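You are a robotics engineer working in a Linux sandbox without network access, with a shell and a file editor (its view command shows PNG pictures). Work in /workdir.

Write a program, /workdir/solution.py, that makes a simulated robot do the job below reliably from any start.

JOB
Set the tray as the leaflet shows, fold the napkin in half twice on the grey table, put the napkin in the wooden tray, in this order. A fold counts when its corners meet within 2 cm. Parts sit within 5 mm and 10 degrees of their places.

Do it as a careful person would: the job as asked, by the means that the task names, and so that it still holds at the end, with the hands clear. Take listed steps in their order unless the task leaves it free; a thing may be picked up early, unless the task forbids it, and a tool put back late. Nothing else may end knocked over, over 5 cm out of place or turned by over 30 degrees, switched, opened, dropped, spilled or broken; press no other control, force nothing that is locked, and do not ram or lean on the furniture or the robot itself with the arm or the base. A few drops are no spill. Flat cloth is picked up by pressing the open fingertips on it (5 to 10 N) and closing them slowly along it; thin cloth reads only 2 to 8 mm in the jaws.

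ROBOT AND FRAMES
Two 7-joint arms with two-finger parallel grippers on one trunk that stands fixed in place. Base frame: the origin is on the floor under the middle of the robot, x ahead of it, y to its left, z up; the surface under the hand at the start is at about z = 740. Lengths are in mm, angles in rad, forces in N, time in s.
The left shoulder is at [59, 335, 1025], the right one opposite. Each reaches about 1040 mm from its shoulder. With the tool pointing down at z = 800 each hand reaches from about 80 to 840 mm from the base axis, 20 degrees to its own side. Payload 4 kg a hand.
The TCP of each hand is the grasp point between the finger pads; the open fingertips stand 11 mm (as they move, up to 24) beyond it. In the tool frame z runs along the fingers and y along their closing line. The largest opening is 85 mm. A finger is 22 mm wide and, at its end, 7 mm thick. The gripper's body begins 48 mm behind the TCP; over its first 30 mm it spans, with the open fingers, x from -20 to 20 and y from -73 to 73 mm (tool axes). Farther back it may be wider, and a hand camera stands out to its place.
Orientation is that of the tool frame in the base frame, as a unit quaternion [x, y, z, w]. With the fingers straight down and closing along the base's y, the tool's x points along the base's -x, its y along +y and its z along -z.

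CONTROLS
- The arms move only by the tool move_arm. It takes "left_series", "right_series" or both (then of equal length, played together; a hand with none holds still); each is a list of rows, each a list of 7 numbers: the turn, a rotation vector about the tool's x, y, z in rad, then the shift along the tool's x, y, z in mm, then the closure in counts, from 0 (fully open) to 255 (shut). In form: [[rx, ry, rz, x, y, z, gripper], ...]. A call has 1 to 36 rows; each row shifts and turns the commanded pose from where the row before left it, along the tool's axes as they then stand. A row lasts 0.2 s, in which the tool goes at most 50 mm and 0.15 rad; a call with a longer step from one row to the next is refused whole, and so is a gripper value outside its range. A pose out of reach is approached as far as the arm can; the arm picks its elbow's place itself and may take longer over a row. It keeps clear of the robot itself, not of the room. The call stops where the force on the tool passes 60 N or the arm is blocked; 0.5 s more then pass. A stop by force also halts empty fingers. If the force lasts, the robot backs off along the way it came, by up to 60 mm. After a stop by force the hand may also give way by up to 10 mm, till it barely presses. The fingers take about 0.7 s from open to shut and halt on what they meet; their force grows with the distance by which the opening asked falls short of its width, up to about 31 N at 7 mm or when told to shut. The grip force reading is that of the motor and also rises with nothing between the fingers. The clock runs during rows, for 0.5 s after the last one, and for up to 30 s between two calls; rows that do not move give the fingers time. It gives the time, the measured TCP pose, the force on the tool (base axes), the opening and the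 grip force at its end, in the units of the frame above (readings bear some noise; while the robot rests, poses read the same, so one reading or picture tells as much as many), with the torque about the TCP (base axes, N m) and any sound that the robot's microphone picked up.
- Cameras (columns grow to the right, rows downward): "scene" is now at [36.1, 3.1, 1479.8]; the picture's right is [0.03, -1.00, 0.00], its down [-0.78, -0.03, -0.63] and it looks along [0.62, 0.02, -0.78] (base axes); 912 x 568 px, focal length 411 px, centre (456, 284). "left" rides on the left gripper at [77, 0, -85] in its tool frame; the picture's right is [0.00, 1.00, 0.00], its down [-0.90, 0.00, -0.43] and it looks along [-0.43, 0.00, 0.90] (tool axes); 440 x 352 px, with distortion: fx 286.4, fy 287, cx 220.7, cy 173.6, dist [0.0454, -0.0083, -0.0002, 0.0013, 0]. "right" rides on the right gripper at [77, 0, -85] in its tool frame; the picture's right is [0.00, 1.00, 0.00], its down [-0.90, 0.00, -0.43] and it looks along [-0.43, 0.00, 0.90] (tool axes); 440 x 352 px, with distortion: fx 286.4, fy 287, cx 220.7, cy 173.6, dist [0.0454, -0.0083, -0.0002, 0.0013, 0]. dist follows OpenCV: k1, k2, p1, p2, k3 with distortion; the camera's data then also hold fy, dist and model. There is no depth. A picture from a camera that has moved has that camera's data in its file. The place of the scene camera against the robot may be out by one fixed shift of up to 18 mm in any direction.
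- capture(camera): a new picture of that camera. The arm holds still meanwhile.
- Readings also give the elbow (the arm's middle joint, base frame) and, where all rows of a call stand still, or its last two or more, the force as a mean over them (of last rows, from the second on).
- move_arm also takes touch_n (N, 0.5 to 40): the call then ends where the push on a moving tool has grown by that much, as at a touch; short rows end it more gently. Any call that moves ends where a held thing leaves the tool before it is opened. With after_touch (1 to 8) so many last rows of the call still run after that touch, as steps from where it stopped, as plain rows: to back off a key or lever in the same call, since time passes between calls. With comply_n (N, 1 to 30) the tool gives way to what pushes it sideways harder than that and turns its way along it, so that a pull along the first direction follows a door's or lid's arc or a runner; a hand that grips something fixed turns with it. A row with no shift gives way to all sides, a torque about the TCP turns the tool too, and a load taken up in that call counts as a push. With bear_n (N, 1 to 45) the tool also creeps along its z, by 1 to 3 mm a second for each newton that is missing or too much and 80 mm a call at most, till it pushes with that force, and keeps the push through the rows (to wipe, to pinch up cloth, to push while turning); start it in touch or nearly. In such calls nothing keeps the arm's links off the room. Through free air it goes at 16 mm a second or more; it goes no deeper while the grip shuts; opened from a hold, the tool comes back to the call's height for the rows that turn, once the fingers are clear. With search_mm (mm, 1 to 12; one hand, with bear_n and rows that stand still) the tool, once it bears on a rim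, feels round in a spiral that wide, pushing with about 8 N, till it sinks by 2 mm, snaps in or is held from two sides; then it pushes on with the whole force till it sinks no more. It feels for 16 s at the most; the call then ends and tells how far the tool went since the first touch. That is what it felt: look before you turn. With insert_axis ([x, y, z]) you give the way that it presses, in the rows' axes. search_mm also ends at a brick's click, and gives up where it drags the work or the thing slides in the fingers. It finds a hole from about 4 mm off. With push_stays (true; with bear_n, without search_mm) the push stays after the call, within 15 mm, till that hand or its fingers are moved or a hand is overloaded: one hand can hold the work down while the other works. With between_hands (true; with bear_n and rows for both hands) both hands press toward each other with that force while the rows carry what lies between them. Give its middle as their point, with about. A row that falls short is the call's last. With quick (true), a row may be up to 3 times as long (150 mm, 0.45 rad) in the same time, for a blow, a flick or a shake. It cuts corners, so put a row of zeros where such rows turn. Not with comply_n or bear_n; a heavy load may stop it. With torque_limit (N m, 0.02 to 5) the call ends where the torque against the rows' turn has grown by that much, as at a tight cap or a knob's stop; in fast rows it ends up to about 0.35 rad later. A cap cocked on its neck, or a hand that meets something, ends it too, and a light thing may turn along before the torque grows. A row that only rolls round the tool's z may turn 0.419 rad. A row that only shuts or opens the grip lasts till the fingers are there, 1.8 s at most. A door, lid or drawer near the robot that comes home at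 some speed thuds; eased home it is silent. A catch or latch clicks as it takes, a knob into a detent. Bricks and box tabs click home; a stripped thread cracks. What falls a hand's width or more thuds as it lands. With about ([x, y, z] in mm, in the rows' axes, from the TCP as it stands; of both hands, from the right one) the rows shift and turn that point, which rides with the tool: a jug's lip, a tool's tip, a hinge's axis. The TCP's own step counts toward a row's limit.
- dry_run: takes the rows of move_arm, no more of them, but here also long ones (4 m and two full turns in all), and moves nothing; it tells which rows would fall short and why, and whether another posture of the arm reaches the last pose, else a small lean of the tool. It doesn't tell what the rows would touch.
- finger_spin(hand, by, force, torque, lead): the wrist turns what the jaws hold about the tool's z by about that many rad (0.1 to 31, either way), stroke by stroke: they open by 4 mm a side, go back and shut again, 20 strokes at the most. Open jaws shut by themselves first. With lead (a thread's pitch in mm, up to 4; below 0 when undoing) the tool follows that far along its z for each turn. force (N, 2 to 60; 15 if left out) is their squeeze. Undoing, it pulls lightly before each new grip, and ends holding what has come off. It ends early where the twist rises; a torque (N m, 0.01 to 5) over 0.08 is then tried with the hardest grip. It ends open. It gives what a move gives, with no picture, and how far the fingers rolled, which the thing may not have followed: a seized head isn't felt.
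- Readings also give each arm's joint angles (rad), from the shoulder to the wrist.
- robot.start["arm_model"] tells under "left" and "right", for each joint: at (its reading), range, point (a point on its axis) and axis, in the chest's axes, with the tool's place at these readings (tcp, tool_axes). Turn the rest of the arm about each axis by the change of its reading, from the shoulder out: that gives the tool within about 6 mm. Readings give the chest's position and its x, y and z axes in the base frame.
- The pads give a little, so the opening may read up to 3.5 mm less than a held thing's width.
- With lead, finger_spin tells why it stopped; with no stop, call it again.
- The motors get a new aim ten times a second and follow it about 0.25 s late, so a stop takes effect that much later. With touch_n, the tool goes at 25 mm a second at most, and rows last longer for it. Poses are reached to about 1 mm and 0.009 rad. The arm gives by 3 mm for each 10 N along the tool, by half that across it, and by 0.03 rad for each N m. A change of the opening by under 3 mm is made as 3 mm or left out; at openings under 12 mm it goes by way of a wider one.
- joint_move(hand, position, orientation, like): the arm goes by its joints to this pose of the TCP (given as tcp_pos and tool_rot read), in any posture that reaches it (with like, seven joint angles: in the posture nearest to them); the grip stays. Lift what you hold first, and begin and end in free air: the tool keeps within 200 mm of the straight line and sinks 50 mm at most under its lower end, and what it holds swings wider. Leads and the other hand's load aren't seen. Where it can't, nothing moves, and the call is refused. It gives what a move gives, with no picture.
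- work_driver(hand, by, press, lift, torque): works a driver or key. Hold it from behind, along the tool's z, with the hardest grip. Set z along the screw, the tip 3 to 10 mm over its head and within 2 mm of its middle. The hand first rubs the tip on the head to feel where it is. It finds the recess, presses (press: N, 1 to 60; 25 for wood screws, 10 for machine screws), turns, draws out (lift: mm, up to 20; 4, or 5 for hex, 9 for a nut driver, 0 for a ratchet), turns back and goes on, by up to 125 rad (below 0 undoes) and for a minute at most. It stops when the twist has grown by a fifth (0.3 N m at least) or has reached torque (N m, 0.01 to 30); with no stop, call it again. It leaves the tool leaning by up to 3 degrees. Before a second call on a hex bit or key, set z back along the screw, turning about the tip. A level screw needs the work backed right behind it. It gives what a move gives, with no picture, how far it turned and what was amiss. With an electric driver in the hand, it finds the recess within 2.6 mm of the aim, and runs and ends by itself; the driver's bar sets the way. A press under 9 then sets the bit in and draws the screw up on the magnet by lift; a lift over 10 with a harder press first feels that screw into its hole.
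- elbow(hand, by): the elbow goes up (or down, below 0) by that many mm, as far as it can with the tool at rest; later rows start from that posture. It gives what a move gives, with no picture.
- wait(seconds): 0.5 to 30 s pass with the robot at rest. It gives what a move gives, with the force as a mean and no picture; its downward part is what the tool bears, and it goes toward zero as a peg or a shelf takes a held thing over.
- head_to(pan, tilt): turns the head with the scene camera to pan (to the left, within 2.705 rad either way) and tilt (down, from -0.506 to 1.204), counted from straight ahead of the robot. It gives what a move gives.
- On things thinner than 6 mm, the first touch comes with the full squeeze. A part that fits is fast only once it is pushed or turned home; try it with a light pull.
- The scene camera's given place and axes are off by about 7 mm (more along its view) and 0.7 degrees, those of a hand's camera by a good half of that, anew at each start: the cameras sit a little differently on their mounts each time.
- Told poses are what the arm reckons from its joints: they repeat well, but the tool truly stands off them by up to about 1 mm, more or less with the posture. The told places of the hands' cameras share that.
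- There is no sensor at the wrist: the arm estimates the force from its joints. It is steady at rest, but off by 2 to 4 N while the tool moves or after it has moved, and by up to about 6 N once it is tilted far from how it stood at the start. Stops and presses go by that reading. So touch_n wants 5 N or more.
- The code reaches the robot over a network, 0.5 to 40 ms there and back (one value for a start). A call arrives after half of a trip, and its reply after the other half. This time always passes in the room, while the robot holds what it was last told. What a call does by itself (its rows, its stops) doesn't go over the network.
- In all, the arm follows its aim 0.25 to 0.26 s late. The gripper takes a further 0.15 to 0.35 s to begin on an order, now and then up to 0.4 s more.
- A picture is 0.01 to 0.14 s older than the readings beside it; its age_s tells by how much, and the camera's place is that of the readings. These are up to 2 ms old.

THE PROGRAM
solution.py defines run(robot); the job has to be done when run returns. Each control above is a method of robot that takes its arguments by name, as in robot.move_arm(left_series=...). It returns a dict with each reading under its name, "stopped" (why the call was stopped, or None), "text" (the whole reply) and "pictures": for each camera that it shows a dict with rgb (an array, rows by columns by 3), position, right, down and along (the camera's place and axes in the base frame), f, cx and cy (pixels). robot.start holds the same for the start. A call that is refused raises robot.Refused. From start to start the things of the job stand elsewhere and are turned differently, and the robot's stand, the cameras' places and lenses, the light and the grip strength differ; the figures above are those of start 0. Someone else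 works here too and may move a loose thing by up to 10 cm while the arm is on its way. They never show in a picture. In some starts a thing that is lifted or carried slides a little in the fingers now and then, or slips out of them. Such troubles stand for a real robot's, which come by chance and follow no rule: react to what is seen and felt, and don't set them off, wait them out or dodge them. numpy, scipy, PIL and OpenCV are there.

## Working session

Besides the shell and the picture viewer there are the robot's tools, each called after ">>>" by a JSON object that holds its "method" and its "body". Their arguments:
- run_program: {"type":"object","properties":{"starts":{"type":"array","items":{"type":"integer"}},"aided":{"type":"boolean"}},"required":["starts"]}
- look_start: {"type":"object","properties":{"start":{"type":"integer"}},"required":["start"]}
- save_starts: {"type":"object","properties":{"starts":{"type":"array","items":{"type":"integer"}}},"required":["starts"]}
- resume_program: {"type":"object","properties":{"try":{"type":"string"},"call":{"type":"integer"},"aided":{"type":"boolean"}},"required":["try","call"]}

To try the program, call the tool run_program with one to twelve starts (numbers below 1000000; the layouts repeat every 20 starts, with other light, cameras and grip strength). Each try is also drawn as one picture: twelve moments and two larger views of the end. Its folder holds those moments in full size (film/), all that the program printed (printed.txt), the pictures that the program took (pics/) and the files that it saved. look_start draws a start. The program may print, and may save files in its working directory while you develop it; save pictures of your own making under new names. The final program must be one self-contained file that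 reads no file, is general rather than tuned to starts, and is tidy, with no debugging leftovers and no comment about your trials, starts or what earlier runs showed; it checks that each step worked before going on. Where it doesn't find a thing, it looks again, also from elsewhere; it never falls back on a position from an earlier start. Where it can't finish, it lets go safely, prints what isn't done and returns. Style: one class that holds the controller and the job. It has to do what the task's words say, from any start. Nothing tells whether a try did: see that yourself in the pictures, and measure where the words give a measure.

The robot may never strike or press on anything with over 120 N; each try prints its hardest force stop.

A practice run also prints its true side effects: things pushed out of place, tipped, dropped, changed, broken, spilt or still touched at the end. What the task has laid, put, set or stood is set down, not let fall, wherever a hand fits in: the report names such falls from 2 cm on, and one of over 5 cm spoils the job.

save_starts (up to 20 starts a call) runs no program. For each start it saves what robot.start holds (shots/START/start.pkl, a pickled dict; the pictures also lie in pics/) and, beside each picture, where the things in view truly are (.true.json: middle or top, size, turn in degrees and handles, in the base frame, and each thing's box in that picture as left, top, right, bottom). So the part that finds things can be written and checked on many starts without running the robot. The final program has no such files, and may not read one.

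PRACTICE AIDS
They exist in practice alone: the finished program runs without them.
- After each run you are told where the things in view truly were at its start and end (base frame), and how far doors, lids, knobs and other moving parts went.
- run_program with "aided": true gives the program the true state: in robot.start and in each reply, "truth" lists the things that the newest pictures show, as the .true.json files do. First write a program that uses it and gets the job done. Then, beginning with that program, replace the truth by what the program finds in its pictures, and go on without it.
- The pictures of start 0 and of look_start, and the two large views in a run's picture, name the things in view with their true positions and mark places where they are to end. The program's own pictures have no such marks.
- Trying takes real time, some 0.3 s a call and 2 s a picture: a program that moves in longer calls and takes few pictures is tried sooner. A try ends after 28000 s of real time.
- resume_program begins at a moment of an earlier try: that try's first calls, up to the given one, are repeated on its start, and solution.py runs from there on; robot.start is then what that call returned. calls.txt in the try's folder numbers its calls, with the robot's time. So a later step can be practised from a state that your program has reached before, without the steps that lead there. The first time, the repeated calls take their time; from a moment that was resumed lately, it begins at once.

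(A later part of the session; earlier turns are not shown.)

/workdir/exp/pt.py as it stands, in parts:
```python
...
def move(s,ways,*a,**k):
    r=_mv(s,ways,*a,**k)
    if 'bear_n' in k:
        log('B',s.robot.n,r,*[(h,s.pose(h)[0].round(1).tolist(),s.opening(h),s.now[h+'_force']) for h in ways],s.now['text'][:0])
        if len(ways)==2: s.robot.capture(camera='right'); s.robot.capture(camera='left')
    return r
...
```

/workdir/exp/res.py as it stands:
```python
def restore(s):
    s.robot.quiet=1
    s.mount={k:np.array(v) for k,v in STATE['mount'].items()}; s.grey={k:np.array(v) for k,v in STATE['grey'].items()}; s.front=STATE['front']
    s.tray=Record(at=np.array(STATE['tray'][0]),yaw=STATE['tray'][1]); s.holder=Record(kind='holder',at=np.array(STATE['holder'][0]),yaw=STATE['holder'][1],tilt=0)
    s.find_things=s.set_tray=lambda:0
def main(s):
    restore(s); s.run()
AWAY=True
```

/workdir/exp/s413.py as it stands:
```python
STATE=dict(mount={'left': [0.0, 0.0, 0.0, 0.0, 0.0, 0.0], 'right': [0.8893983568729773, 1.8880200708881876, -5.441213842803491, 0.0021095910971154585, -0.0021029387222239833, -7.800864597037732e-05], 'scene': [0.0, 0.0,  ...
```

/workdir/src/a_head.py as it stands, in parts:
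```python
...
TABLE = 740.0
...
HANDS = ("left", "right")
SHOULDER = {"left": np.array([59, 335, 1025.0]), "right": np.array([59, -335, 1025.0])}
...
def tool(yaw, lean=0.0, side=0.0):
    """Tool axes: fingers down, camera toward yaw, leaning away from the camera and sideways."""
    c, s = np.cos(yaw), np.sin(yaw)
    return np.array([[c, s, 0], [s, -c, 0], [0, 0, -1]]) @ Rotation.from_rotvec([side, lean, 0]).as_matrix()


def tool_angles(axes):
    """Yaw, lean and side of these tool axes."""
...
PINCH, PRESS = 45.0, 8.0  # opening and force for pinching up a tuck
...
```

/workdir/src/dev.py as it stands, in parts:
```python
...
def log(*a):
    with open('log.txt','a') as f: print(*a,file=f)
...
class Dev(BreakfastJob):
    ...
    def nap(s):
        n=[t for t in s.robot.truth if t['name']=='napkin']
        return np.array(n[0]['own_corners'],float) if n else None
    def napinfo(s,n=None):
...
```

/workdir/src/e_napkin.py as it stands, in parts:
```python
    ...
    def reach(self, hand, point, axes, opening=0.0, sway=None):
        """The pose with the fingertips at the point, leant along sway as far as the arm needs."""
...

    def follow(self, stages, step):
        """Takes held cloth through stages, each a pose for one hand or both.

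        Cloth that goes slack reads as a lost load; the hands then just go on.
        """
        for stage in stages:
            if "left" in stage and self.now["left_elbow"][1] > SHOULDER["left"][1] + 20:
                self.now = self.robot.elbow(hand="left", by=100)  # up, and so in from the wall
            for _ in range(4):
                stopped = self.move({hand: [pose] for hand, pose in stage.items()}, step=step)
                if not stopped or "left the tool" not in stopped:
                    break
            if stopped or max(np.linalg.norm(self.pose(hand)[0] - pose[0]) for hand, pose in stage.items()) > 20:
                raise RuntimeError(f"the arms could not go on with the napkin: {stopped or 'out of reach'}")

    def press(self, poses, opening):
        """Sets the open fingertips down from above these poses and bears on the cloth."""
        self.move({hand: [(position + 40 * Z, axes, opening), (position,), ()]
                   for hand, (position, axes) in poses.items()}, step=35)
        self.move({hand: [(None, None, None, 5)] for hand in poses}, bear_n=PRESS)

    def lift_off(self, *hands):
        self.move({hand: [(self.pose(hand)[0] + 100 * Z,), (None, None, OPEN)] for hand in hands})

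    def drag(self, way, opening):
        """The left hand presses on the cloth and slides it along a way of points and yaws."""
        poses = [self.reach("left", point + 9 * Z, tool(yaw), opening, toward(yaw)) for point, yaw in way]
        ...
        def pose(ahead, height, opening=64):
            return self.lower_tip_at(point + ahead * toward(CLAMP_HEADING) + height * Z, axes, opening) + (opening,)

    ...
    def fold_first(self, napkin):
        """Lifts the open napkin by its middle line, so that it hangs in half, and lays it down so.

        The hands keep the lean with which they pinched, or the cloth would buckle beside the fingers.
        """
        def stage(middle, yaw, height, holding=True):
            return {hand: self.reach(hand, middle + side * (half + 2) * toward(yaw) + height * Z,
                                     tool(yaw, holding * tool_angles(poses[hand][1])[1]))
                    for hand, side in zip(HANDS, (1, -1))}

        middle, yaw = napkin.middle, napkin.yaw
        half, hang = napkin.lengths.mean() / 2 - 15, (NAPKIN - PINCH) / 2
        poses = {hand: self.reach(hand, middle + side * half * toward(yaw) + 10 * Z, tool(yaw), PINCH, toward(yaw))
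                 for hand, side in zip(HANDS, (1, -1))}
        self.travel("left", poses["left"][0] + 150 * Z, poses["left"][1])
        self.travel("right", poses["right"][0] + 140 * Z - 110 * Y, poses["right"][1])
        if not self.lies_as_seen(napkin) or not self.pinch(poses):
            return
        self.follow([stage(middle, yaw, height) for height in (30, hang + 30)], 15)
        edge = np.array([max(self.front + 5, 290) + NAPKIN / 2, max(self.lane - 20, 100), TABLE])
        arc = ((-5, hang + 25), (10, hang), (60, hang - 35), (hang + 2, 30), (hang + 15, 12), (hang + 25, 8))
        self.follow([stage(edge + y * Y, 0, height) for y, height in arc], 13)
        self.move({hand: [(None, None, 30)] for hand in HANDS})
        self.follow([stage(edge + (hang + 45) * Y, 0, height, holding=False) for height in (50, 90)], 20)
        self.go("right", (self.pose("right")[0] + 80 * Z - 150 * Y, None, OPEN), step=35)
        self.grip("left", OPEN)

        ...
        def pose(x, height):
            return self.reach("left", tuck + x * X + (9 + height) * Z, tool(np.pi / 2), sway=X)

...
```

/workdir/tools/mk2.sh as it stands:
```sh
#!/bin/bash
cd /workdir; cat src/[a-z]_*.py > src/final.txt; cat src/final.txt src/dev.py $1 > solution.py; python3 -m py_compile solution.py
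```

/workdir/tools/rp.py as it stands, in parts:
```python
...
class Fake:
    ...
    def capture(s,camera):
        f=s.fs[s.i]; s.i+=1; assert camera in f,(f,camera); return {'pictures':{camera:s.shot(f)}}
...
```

>>> {"method": "resume_program", "body": {"try": "064_start413", "call": 282, "aided": true}}

```text
start 413: the program ran to its end; ended at 544 s after 1 calls; force stops 0; side effects: none; picture: runs/072_start413/film.png
truly, at the start (base frame, mm): breakfast tray middle [659.0, -137.0, 751.0], turned -92.0 degrees; egg cup middle [403.0, -153.0, 758.0], turned 93.0 degrees; boiled egg middle [409.0, 40.0, 772.0], turned 85.0 degrees; egg cup middle [490.0, -140.0, 758.0], turned 89.0 degrees; boiled egg middle [403.0, -33.0, 772.0], turned 85.0 degrees; egg spoon middle [460.0, -214.0, 748.0], turned -100.0 degrees; egg spoon middle [458.0, -293.0, 748.0], turned -97.0 degrees; salt pot middle [453.0, -369.0, 768.0], turned -73.0 degrees; pepper pot middle [386.0, -405.0, 768.0], turned -19.0 degrees; mustard pot middle [603.0, -385.0, 757.0], turned -42.0 degrees; mustard lid middle [401.0, 203.0, 754.0], turned -108.0 degrees; napkin middle [605.0, 246.0, 740.0], its own corners [[455.0, 410.0, 741.0], [442.0, 108.0, 741.0], [745.0, 89.0, 741.0], [758.0, 391.0, 741.0]], 100% lying open; grey table top [697.0, 34.0, 740.0], turned 90.0 degrees; wooden tray top [661.0, -57.0, 748.0], turned -92.0 degrees; pulp holder middle [406.0, 3.0, 749.0], turned 85.0 degrees
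truly, at the end (base frame, mm): breakfast tray middle [659.0, -137.0, 751.0], turned -92.0 degrees; egg cup middle [659.0, -199.0, 770.0], turned 50.0 degrees; boiled egg middle [660.0, -198.0, 796.0], turned 51.0 degrees; egg cup middle [585.0, -197.0, 770.0], turned 80.0 degrees; boiled egg middle [585.0, -197.0, 796.0], turned 60.0 degrees; egg spoon middle [620.0, -254.0, 760.0], turned -91.0 degrees; egg spoon middle [622.0, -294.0, 760.0], turned -92.0 degrees; salt pot middle [737.0, -189.0, 780.0], turned -14.0 degrees; pepper pot middle [734.0, -240.0, 780.0], turned 48.0 degrees; mustard pot middle [733.0, -289.0, 769.0], turned -35.0 degrees; mustard lid middle [733.0, -288.0, 793.0], turned -167.0 degrees; napkin middle [506.0, 198.0, 742.0], its own corners [[342.0, 145.0, 741.0], [352.0, 125.0, 741.0], [655.0, 118.0, 741.0], [645.0, 123.0, 741.0]], 55% lying open; grey table top [697.0, 34.0, 740.0], turned 90.0 degrees; wooden tray top [661.0, -57.0, 748.0], turned -92.0 degrees; pulp holder middle [406.0, 3.0, 749.0], turned 85.0 degrees
```

```bash
cd /workdir && cat runs/071_start413/log.txt runs/072_start413/log.txt
```

```text
('left', [645.6, 253.9, 747.6], 2.0) ('right', [369.6, 253.3, 748.2], 2.0) [398.1, 291.0, 1273.1] [-0.8, -0.6, -0.6] [1.9, -0.6, -0.4] None [] [[343.0, 144.0, 741.0], [353.0, 124.0, 741.0], [656.0, 118.0, 741.0], [646.0, 122.0, 741.0]]
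real 1 clock 525.1 calls 1
('left', [759.7, 334.8, 1126.1], 85.2) ('right', [506.4, 49.3, 912.1], 85.2) [191.1, 339.0, 1424.1] [-1.0, 1.1, -1.7] [0.1, -0.2, 0.1] None [] [[342.0, 145.0, 741.0], [352.0, 125.0, 741.0], [655.0, 118.0, 741.0], [645.0, 123.0, 741.0]]
real 1 clock 544.2 calls 1
```

```bash
cd /workdir && python3 -c "
import cv2,numpy as np
a=[cv2.imread('runs/%s_start413/film.png'%r) for r in ('070','071')]; print(a[0].shape)
H=a[0].shape[0]
b=[x[int(H*0.58):] for x in a]; p=[cv2.imread('runs/%s_start413/p000.png'%r) for r in ('070','071')]
o=np.vstack(b); row=np.zeros((352,o.shape[1],3),np.uint8); row[:,:880]=np.hstack(p)
cv2.imwrite('view/a.png',np.vstack([o,row]))"
```

```text
(1000, 1280, 3)
```

View /workdir/view/a.png

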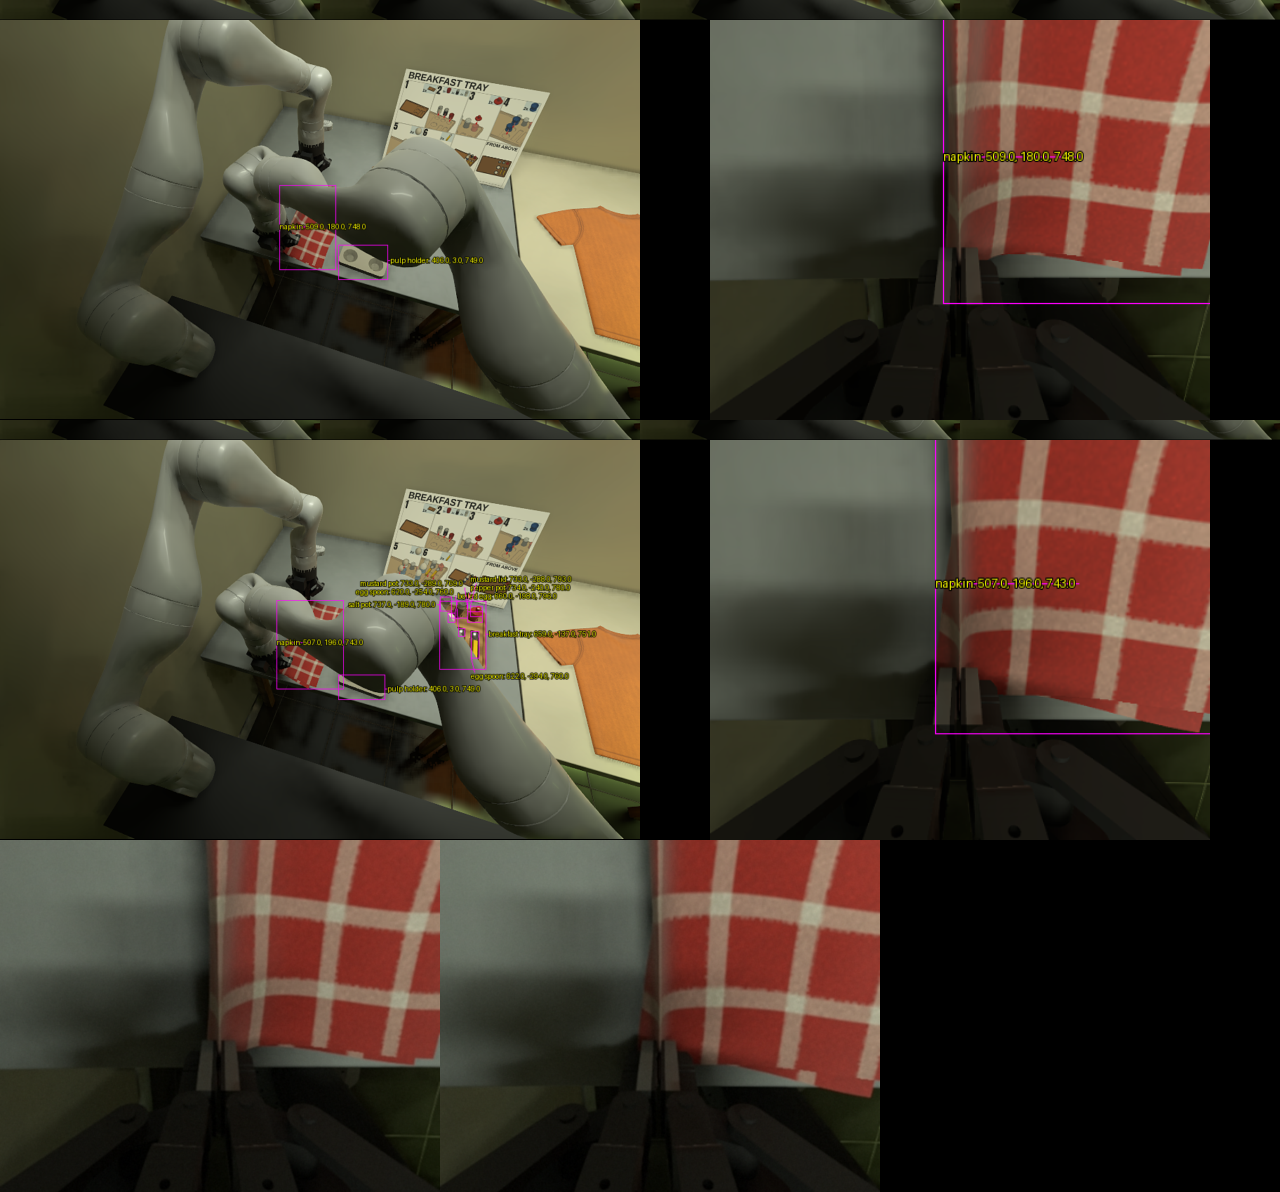

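```bash
cd /workdir && cat > exp/g4.py <<'EOF'
def main(s):
    restore(s); s.asked=dict.fromkeys(HANDS,0); hang=129; lean={h:tool_angles(s.pose(h)[1])[1] for h in HANDS}; edge=np.array([508,100,TABLE])
    def stage(middle,height): return {h:s.reach(h,middle+side*138.3*X+height*Z,tool(0,lean[h])) for h,side in zip(HANDS,(1,-1))}
    for y,z in ARC:
        s.follow([stage(edge+(hang+y)*Y,z)],13); s.robot.capture(camera='right'); log(y,z,s.nap().astype(int).tolist(),s.napinfo())
AWAY=False
ARC=[(35,8),(45,8),(55,8)]
EOF
tools/mk2.sh "exp/s413.py exp/res.py exp/g4.py"
```

```text
(no output)
```

>>> {"method": "resume_program", "body": {"try": "064_start413", "call": 274, "aided": true}}

```text
start 413: the program ran to its end; ended at 528 s after 6 calls; force stops 0; side effects: bt napkin is still touched; picture: runs/073_start413/film.png
truly, at the start (base frame, mm): breakfast tray middle [659.0, -137.0, 751.0], turned -92.0 degrees; egg cup middle [403.0, -153.0, 758.0], turned 93.0 degrees; boiled egg middle [409.0, 40.0, 772.0], turned 85.0 degrees; egg cup middle [490.0, -140.0, 758.0], turned 89.0 degrees; boiled egg middle [403.0, -33.0, 772.0], turned 85.0 degrees; egg spoon middle [460.0, -214.0, 748.0], turned -100.0 degrees; egg spoon middle [458.0, -293.0, 748.0], turned -97.0 degrees; salt pot middle [453.0, -369.0, 768.0], turned -73.0 degrees; pepper pot middle [386.0, -405.0, 768.0], turned -19.0 degrees; mustard pot middle [603.0, -385.0, 757.0], turned -42.0 degrees; mustard lid middle [401.0, 203.0, 754.0], turned -108.0 degrees; napkin middle [605.0, 246.0, 740.0], its own corners [[455.0, 410.0, 741.0], [442.0, 108.0, 741.0], [745.0, 89.0, 741.0], [758.0, 391.0, 741.0]], 100% lying open; grey table top [697.0, 34.0, 740.0],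 turned 90.0 degrees; wooden tray top [661.0, -57.0, 748.0], turned -92.0 degrees; pulp holder middle [406.0, 3.0, 749.0], turned 85.0 degrees
truly, at the end (base frame, mm): breakfast tray middle [659.0, -137.0, 751.0], turned -92.0 degrees; egg cup middle [659.0, -199.0, 770.0], turned 50.0 degrees; boiled egg middle [660.0, -198.0, 796.0], turned 51.0 degrees; egg cup middle [585.0, -197.0, 770.0], turned 80.0 degrees; boiled egg middle [585.0, -197.0, 796.0], turned 60.0 degrees; egg spoon middle [620.0, -254.0, 760.0], turned -91.0 degrees; egg spoon middle [622.0, -294.0, 760.0], turned -92.0 degrees; salt pot middle [737.0, -189.0, 780.0], turned -14.0 degrees; pepper pot middle [734.0, -240.0, 780.0], turned 48.0 degrees; mustard pot middle [733.0, -289.0, 769.0], turned -35.0 degrees; mustard lid middle [733.0, -288.0, 793.0], turned -167.0 degrees; napkin middle [508.0, 227.0, 743.0], its own corners [[343.0, 174.0, 741.0], [354.0, 154.0, 741.0], [657.0, 149.0, 741.0], [647.0, 154.0, 741.0]], 50% lying open; pulp holder middle [406.0, 3.0, 749.0], turned 85.0 degrees
```

```bash
cd /workdir && cat runs/073_start413/log.txt; echo 'ARC=[(22,20),(36,12),(45,8)]' > /tmp/arc.py; tools/mk2.sh "exp/s413.py exp/res.py exp/g4.py /tmp/arc.py"
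```

```text
35 8 [[344, 155, 741], [353, 135, 741], [657, 129, 741], [647, 134, 741]]  m11,21
45 8 [[343, 164, 741], [354, 144, 742], [657, 138, 741], [647, 142, 741]]  m10,22
55 8 [[343, 174, 741], [354, 154, 741], [657, 149, 741], [647, 154, 741]]  m11,22
real 11 clock 527.5 calls 6
```

>>> {"method": "resume_program", "body": {"try": "064_start413", "call": 272, "aided": true}}

```text
start 413: the program ran to its end; ended at 526 s after 6 calls; force stops 0; side effects: bt napkin is still touched; picture: runs/074_start413/film.png
truly, at the start (base frame, mm): breakfast tray middle [659.0, -137.0, 751.0], turned -92.0 degrees; egg cup middle [403.0, -153.0, 758.0], turned 93.0 degrees; boiled egg middle [409.0, 40.0, 772.0], turned 85.0 degrees; egg cup middle [490.0, -140.0, 758.0], turned 89.0 degrees; boiled egg middle [403.0, -33.0, 772.0], turned 85.0 degrees; egg spoon middle [460.0, -214.0, 748.0], turned -100.0 degrees; egg spoon middle [458.0, -293.0, 748.0], turned -97.0 degrees; salt pot middle [453.0, -369.0, 768.0], turned -73.0 degrees; pepper pot middle [386.0, -405.0, 768.0], turned -19.0 degrees; mustard pot middle [603.0, -385.0, 757.0], turned -42.0 degrees; mustard lid middle [401.0, 203.0, 754.0], turned -108.0 degrees; napkin middle [605.0, 246.0, 740.0], its own corners [[455.0, 410.0, 741.0], [442.0, 108.0, 741.0], [745.0, 89.0, 741.0], [758.0, 391.0, 741.0]], 100% lying open; grey table top [697.0, 34.0, 740.0], turned 90.0 degrees; wooden tray top [661.0, -57.0, 748.0], turned -92.0 degrees; pulp holder middle [406.0, 3.0, 749.0], turned 85.0 degrees
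truly, at the end (base frame, mm): breakfast tray middle [659.0, -137.0, 751.0], turned -92.0 degrees; egg cup middle [659.0, -199.0, 770.0], turned 50.0 degrees; boiled egg middle [660.0, -198.0, 796.0], turned 51.0 degrees; boiled egg middle [585.0, -197.0, 796.0], turned 60.0 degrees; egg spoon middle [620.0, -254.0, 760.0], turned -91.0 degrees; egg spoon middle [622.0, -294.0, 760.0], turned -92.0 degrees; salt pot middle [737.0, -189.0, 780.0], turned -14.0 degrees; pepper pot middle [734.0, -240.0, 780.0], turned 48.0 degrees; mustard pot middle [733.0, -289.0, 769.0], turned -35.0 degrees; mustard lid middle [733.0, -288.0, 793.0], turned -167.0 degrees; napkin middle [509.0, 213.0, 743.0], its own corners [[350.0, 144.0, 741.0], [356.0, 139.0, 742.0], [660.0, 139.0, 742.0], [654.0, 144.0, 741.0]], 50% lying open; grey table top [697.0, 34.0, 740.0], turned 90.0 degrees; pulp holder middle [406.0, 3.0, 749.0], turned 85.0 degrees
```

```bash
cd /workdir && cat runs/074_start413/log.txt
```

```text
22 20 [[348, 133, 741], [353, 124, 742], [657, 117, 741], [652, 130, 741]]  m10,13
36 12 [[349, 144, 741], [355, 134, 742], [659, 130, 741], [653, 141, 741]]  m11,12
45 8 [[350, 144, 741], [356, 139, 742], [660, 139, 742], [654, 144, 741]]  m7,7
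real 12 clock 525.9 calls 6
```

```bash
cd /workdir && python3 tools/cz.py 058 059 060 061 062 2>&1 | tail -52
```

```text
058 252 M13 a -1,  8 c -3 | M13 a -2,  9 c -2 | M10 a -5,  3 c  1
058 254 M15 a -6,  9 c -3 | M17 a-11,  8 c -4 | M20 a-15,  7 c -4
058 255 M18 a 10, -3 c  8 | M 9 a -3, -5 c 10 | M16 a -8,-10 c 14
058 257 M16 a  9,  3 c  4 | M 8 a -2,  1 c  7 | M 8 a -4, -3 c 10
058 258 M 7 a  3,  3 c  8 | M 6 a  2,  3 c 10 | M 4 a  2, -1 c 15
058 259 M14 a  9,  5 c  8 | M 9 a  5,  4 c 12 | M 6 a  3,  0 c 16
058 260 M 9 a -3,  3 c -3 | M15 a-10,  5 c  0 | M10 a -9,  1 c  4
058 261 M 6 a  4,  2 c  6 | M 6 a  2,  2 c 10 | M 5 a  1, -2 c 14
058 262 M13 a -4,  6 c -4 | M16 a -7,  9 c -2 | M11 a -7,  4 c  0
058 263 M15 a  9,  1 c  9 | M 8 a  3, -1 c 14 | M 6 a  1, -3 c 18
059 225 M15 a -7,-11 c 10 | M15 a -7, -9 c 12 | M18 a -9,-14 c 17
059 226 M16 a -8,-11 c 10 | M16 a -9,-10 c 12 | M21 a-12,-15 c 18
059 230 M16 a-13, -7 c  0 | M16 a-13, -5 c  2 | M21 a-17, -9 c  6
059 231 M30 a-22, -6 c -2 | M30 a-25, -4 c -4 | M30 a-26, -7 c -2
059 252 M13 a -9, -5 c  2 | M13 a-10, -5 c  5 | M19 a-14,-10 c  6
059 253 M13 a -3,-10 c 12 | M13 a -4, -9 c 15 | M18 a -5,-14 c 21
059 254 M14 a-10, -6 c  1 | M14 a-11, -5 c  3 | M22 a-17, -9 c  2
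059 255 M26 a-17,-15 c  2 | M25 a-19,-14 c  5 | M30 a-19,-17 c 14
059 256 M18 a -9,-14 c 11 | M18 a-10,-11 c 12 | M22 a-10,-17 c 20
059 257 M22 a-11,-18 c 11 | M24 a-14,-13 c 13 | M30 a-17,-20 c 20
059 258 M23 a-10,-18 c 10 | M24 a-14,-18 c 12 | M31 a-18,-24 c 22
059 259 M18 a -8,-14 c  7 | M19 a-11,-13 c 12 | M22 a-12,-17 c 18
060 226 M15 a  6,  9 c -1 | M13 a  3, 10 c  2 | M 8 a  0,  8 c  4
060 231 M 8 a  2, -4 c 13 | M 7 a  1, -2 c 16 | M12 a -3, -9 c 20
060 252 M11 a  7,  2 c  8 | M 8 a  4,  1 c 12 | M 6 a  2, -3 c 16
060 253 M16 a  6,  2 c -2 | M12 a -8,  1 c  1 | M12 a-10, -4 c  2
060 254 M17 a  9, -3 c  6 | M11 a -5, -5 c  9 | M15 a -8,-10 c 12
060 255 M19 a 12,  0 c 10 | M 8 a  1, -2 c 14 | M 8 a -1, -7 c 18
060 257 M16 a  7, -1 c  4 | M11 a -4, -4 c  9 | M11 a -4, -9 c 14
060 258 M16 a 10,  0 c  9 | M 9 a  4, -2 c 14 | M 8 a  1, -7 c 20
060 259 M 7 a  0,  1 c  4 | M 6 a -1,  2 c  8 | M 8 a -3, -2 c 12
060 260 M18 a 10,  0 c  8 | M 8 a  1, -2 c 12 | M10 a -2, -6 c 18
060 262 M11 a  1,  5 c -4 | M14 a -7,  7 c -3 | M10 a -6,  3 c  2
062 256 M16 a  8, 11 c -1 | M15 a  6, 11 c  2 | M10 a  1,  8 c  6
062 265 M 8 a  1, -4 c  8 | M 8 a -3, -4 c 10 | M11 a -5, -7 c 14
062 266 M16 a  8,  8 c -3 | M11 a  1,  7 c  1 | M 9 a -5,  0 c  4
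062 276 M17 a  9,  1 c  4 | M 6 a  0, -1 c  9 | M 7 a -2, -5 c 14
062 285 M 9 a  3, -3 c 14 | M 9 a  2, -2 c 17 | M 9 a  1, -7 c 21
062 286 M18 a 13,  1 c  1 | M18 a 11,  1 c  6 | M18 a  9, -4 c 16
062 296 M 7 a  4,  2 c  6 | M 6 a  2,  3 c  9 | M 4 a  0, -1 c 13
062 316 M 8 a  0, -5 c 13 | M 7 a -1, -4 c 14 | M13 a -4,-10 c 20
mean [14.7  0.4 -1.8  4.9 12.8 -3.9 -1.7  7.7 14.  -6.2 -6.1 12.2] 
sd [5.1 8.6 7.4 5.4 5.8 7.4 6.9 6.  7.5 7.3 7.4 7.2]
[11.21  0.82 -0.99] 2.1
```

```bash
cd /workdir && python3 - <<'EOF'
import re
p='src/e_napkin.py'; s=open(p).read()
old=s[s.index("    def follow(self, stages, step):"):s.index("    def lift_off(")]
new='''    def follow(self, stages, step):
        """Takes the hands through stages, each a pose for one hand or both.

        They go on where cloth that goes slack reads as a lost load, or one arm has yet to make
        room for the other.
        """
        for stage in stages:
            if "left" in stage and self.now["left_elbow"][1] > SHOULDER["left"][1] + 20:
                self.now = self.robot.elbow(hand="left", by=100)  # up, and so in from the wall
            for _ in range(4):
                stopped = self.move({hand: [pose] for hand, pose in stage.items()}, step=step)
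                short = max(np.linalg.norm(self.pose(hand)[0] - pose[0]) for hand, pose in stage.items())
                if not (stopped or short > 12):
                    break
                if stopped and "left the tool" not in stopped and "other" not in stopped:
                    break
            if stopped or short > 20:
                raise RuntimeError(f"the arms could not go on with the napkin: {stopped or 'out of reach'}")

    def press(self, poses, opening):
        """Sets the open fingertips down from above these poses and bears on the cloth."""
        self.follow([{hand: (position + height * Z, axes, opening) for hand, (position, axes) in poses.items()}
                     for height in (40, 0)], 15)
        self.move({hand: [(None, None, None, 5)] for hand in poses}, bear_n=PRESS)

'''
s=s.replace(old,new)
s=s.replace("(hang + 2, 30), (hang + 15, 12), (hang + 25, 8))","(hang + 2, 30), (hang + 22, 19), (hang + 42, 8))")
s=s.replace("edge + (hang + 45) * Y","edge + (hang + 62) * Y")
s=s.replace("""        The hands keep the lean with which they pinched, or the cloth would buckle beside the fingers.
""","""        The hands keep the lean with which they pinched and come down at a flat slope, or the cloth
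        would buckle at the fingers.
""")
open(p,'w').write(s)
EOF
diff bak/src_064/e_napkin.py src/e_napkin.py; grep -h "stopped:" runs/0[3-6]*/log.txt | sed 's/.*stopped: //' | cut -c1-60 | sed 's/[0-9.-]\+/#/g' | sort | uniq -c | sort -rn | head
```

```text
112c112
<         """Takes held cloth through stages, each a pose for one hand or both.
---
>         """Takes the hands through stages, each a pose for one hand or both.
114c114,115
<         Cloth that goes slack reads as a lost load; the hands then just go on.
---
>         They go on where cloth that goes slack reads as a lost load, or one arm has yet to make
>         room for the other.
121c122,123
<                 if not stopped or "left the tool" not in stopped:
---
>                 short = max(np.linalg.norm(self.pose(hand)[0] - pose[0]) for hand, pose in stage.items())
>                 if not (stopped or short > 12):
123c125,127
<             if stopped or max(np.linalg.norm(self.pose(hand)[0] - pose[0]) for hand, pose in stage.items()) > 20:
---
>                 if stopped and "left the tool" not in stopped and "other" not in stopped:
>                     break
>             if stopped or short > 20:
128,129c132,133
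<         self.move({hand: [(position + 40 * Z, axes, opening), (position,), ()]
<                    for hand, (position, axes) in poses.items()}, step=35)
---
>         self.follow([{hand: (position + height * Z, axes, opening) for hand, (position, axes) in poses.items()}
>                      for height in (40, 0)], 15)
205c209,210
<         The hands keep the lean with which they pinched, or the cloth would buckle beside the fingers.
---
>         The hands keep the lean with which they pinched and come down at a flat slope, or the cloth
>         would buckle at the fingers.
222c227
<         arc = ((-5, hang + 25), (10, hang), (60, hang - 35), (hang + 2, 30), (hang + 15, 12), (hang + 25, 8))
---
>         arc = ((-5, hang + 25), (10, hang), (60, hang - 35), (hang + 2, 30), (hang + 22, 19), (hang + 42, 8))
225c230
<         self.follow([stage(edge + (hang + 45) * Y, 0, height, holding=False) for height in (50, 90)], 20)
---
>         self.follow([stage(edge + (hang + 62) * Y, 0, height, holding=False) for height in (50, 90)], 20)
    163 row # (right hand): the force on the tool changed by as muc 
     25 stopped in row # (right hand): the force on the tool changed
     11 row # (right hand): the held thing left the tool; the comma 
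     10 row # (left hand): the arm was blocked (upper arm on someth 
      8 row # (left hand): the arm was blocked (hand on the other a 
      6 row # (right hand): the arm was blocked (hand on the other  
      6 ft hand): the arm was blocked (hand on the other arm); the  
      5 row # (right hand): the force on the tool changed by as mu 
      5 row # (left hand): the held thing left the tool; the comman 
      3 row # (left hand): the arm was blocked (arm near the other  
```

```bash
cd /workdir && python3 - <<'EOF'
p='src/e_napkin.py'; s=open(p).read()
old=s[s.index("            for _ in range(4):\n                stopped = self.move({hand: [pose]"):s.index("    def press(")]
new='''            for slack in (12, 12, 20, 20):
                stopped = self.move({hand: [pose] for hand, pose in stage.items()}, step=step)
                if stopped and "left the tool" not in stopped:
                    raise RuntimeError(f"the arms were stopped at the napkin: {stopped}")
                if not stopped and all(np.linalg.norm(self.pose(hand)[0] - stage[hand][0]) < slack for hand in stage):
                    break
            else:
                raise RuntimeError("the arms could not go on with the napkin")

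'''
s=s.replace(old,new); open(p,'w').write(s)
EOF
sed -n 109,137p src/e_napkin.py; awk 'length>120' src/*.py | grep -v '^ *[a-z_]*(s[,)]' | wc -l; awk 'length>120' src/[a-z]_*.py; tools/mk2.sh "exp/n4.py"
```

```text
        return all(self.opening(hand) > 0.8 for hand in hands)

    def follow(self, stages, step):
        """Takes the hands through stages, each a pose for one hand or both.

        They go on where cloth that goes slack reads as a lost load, or one arm has yet to make
        room for the other.
        """
        for stage in stages:
            if "left" in stage and self.now["left_elbow"][1] > SHOULDER["left"][1] + 20:
                self.now = self.robot.elbow(hand="left", by=100)  # up, and so in from the wall
            for slack in (12, 12, 20, 20):
                stopped = self.move({hand: [pose] for hand, pose in stage.items()}, step=step)
                if stopped and "left the tool" not in stopped:
                    raise RuntimeError(f"the arms were stopped at the napkin: {stopped}")
                if not stopped and all(np.linalg.norm(self.pose(hand)[0] - stage[hand][0]) < slack for hand in stage):
                    break
            else:
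                raise RuntimeError("the arms could not go on with the napkin")

    def press(self, poses, opening):
        """Sets the open fingertips down from above these poses and bears on the cloth."""
        self.follow([{hand: (position + height * Z, axes, opening) for hand, (position, axes) in poses.items()}
                     for height in (40, 0)], 15)
        self.move({hand: [(None, None, None, 5)] for hand in poses}, bear_n=PRESS)

    def lift_off(self, *hands):
        self.move({hand: [(self.pose(hand)[0] + 100 * Z,), (None, None, OPEN)] for hand in hands})

20
```

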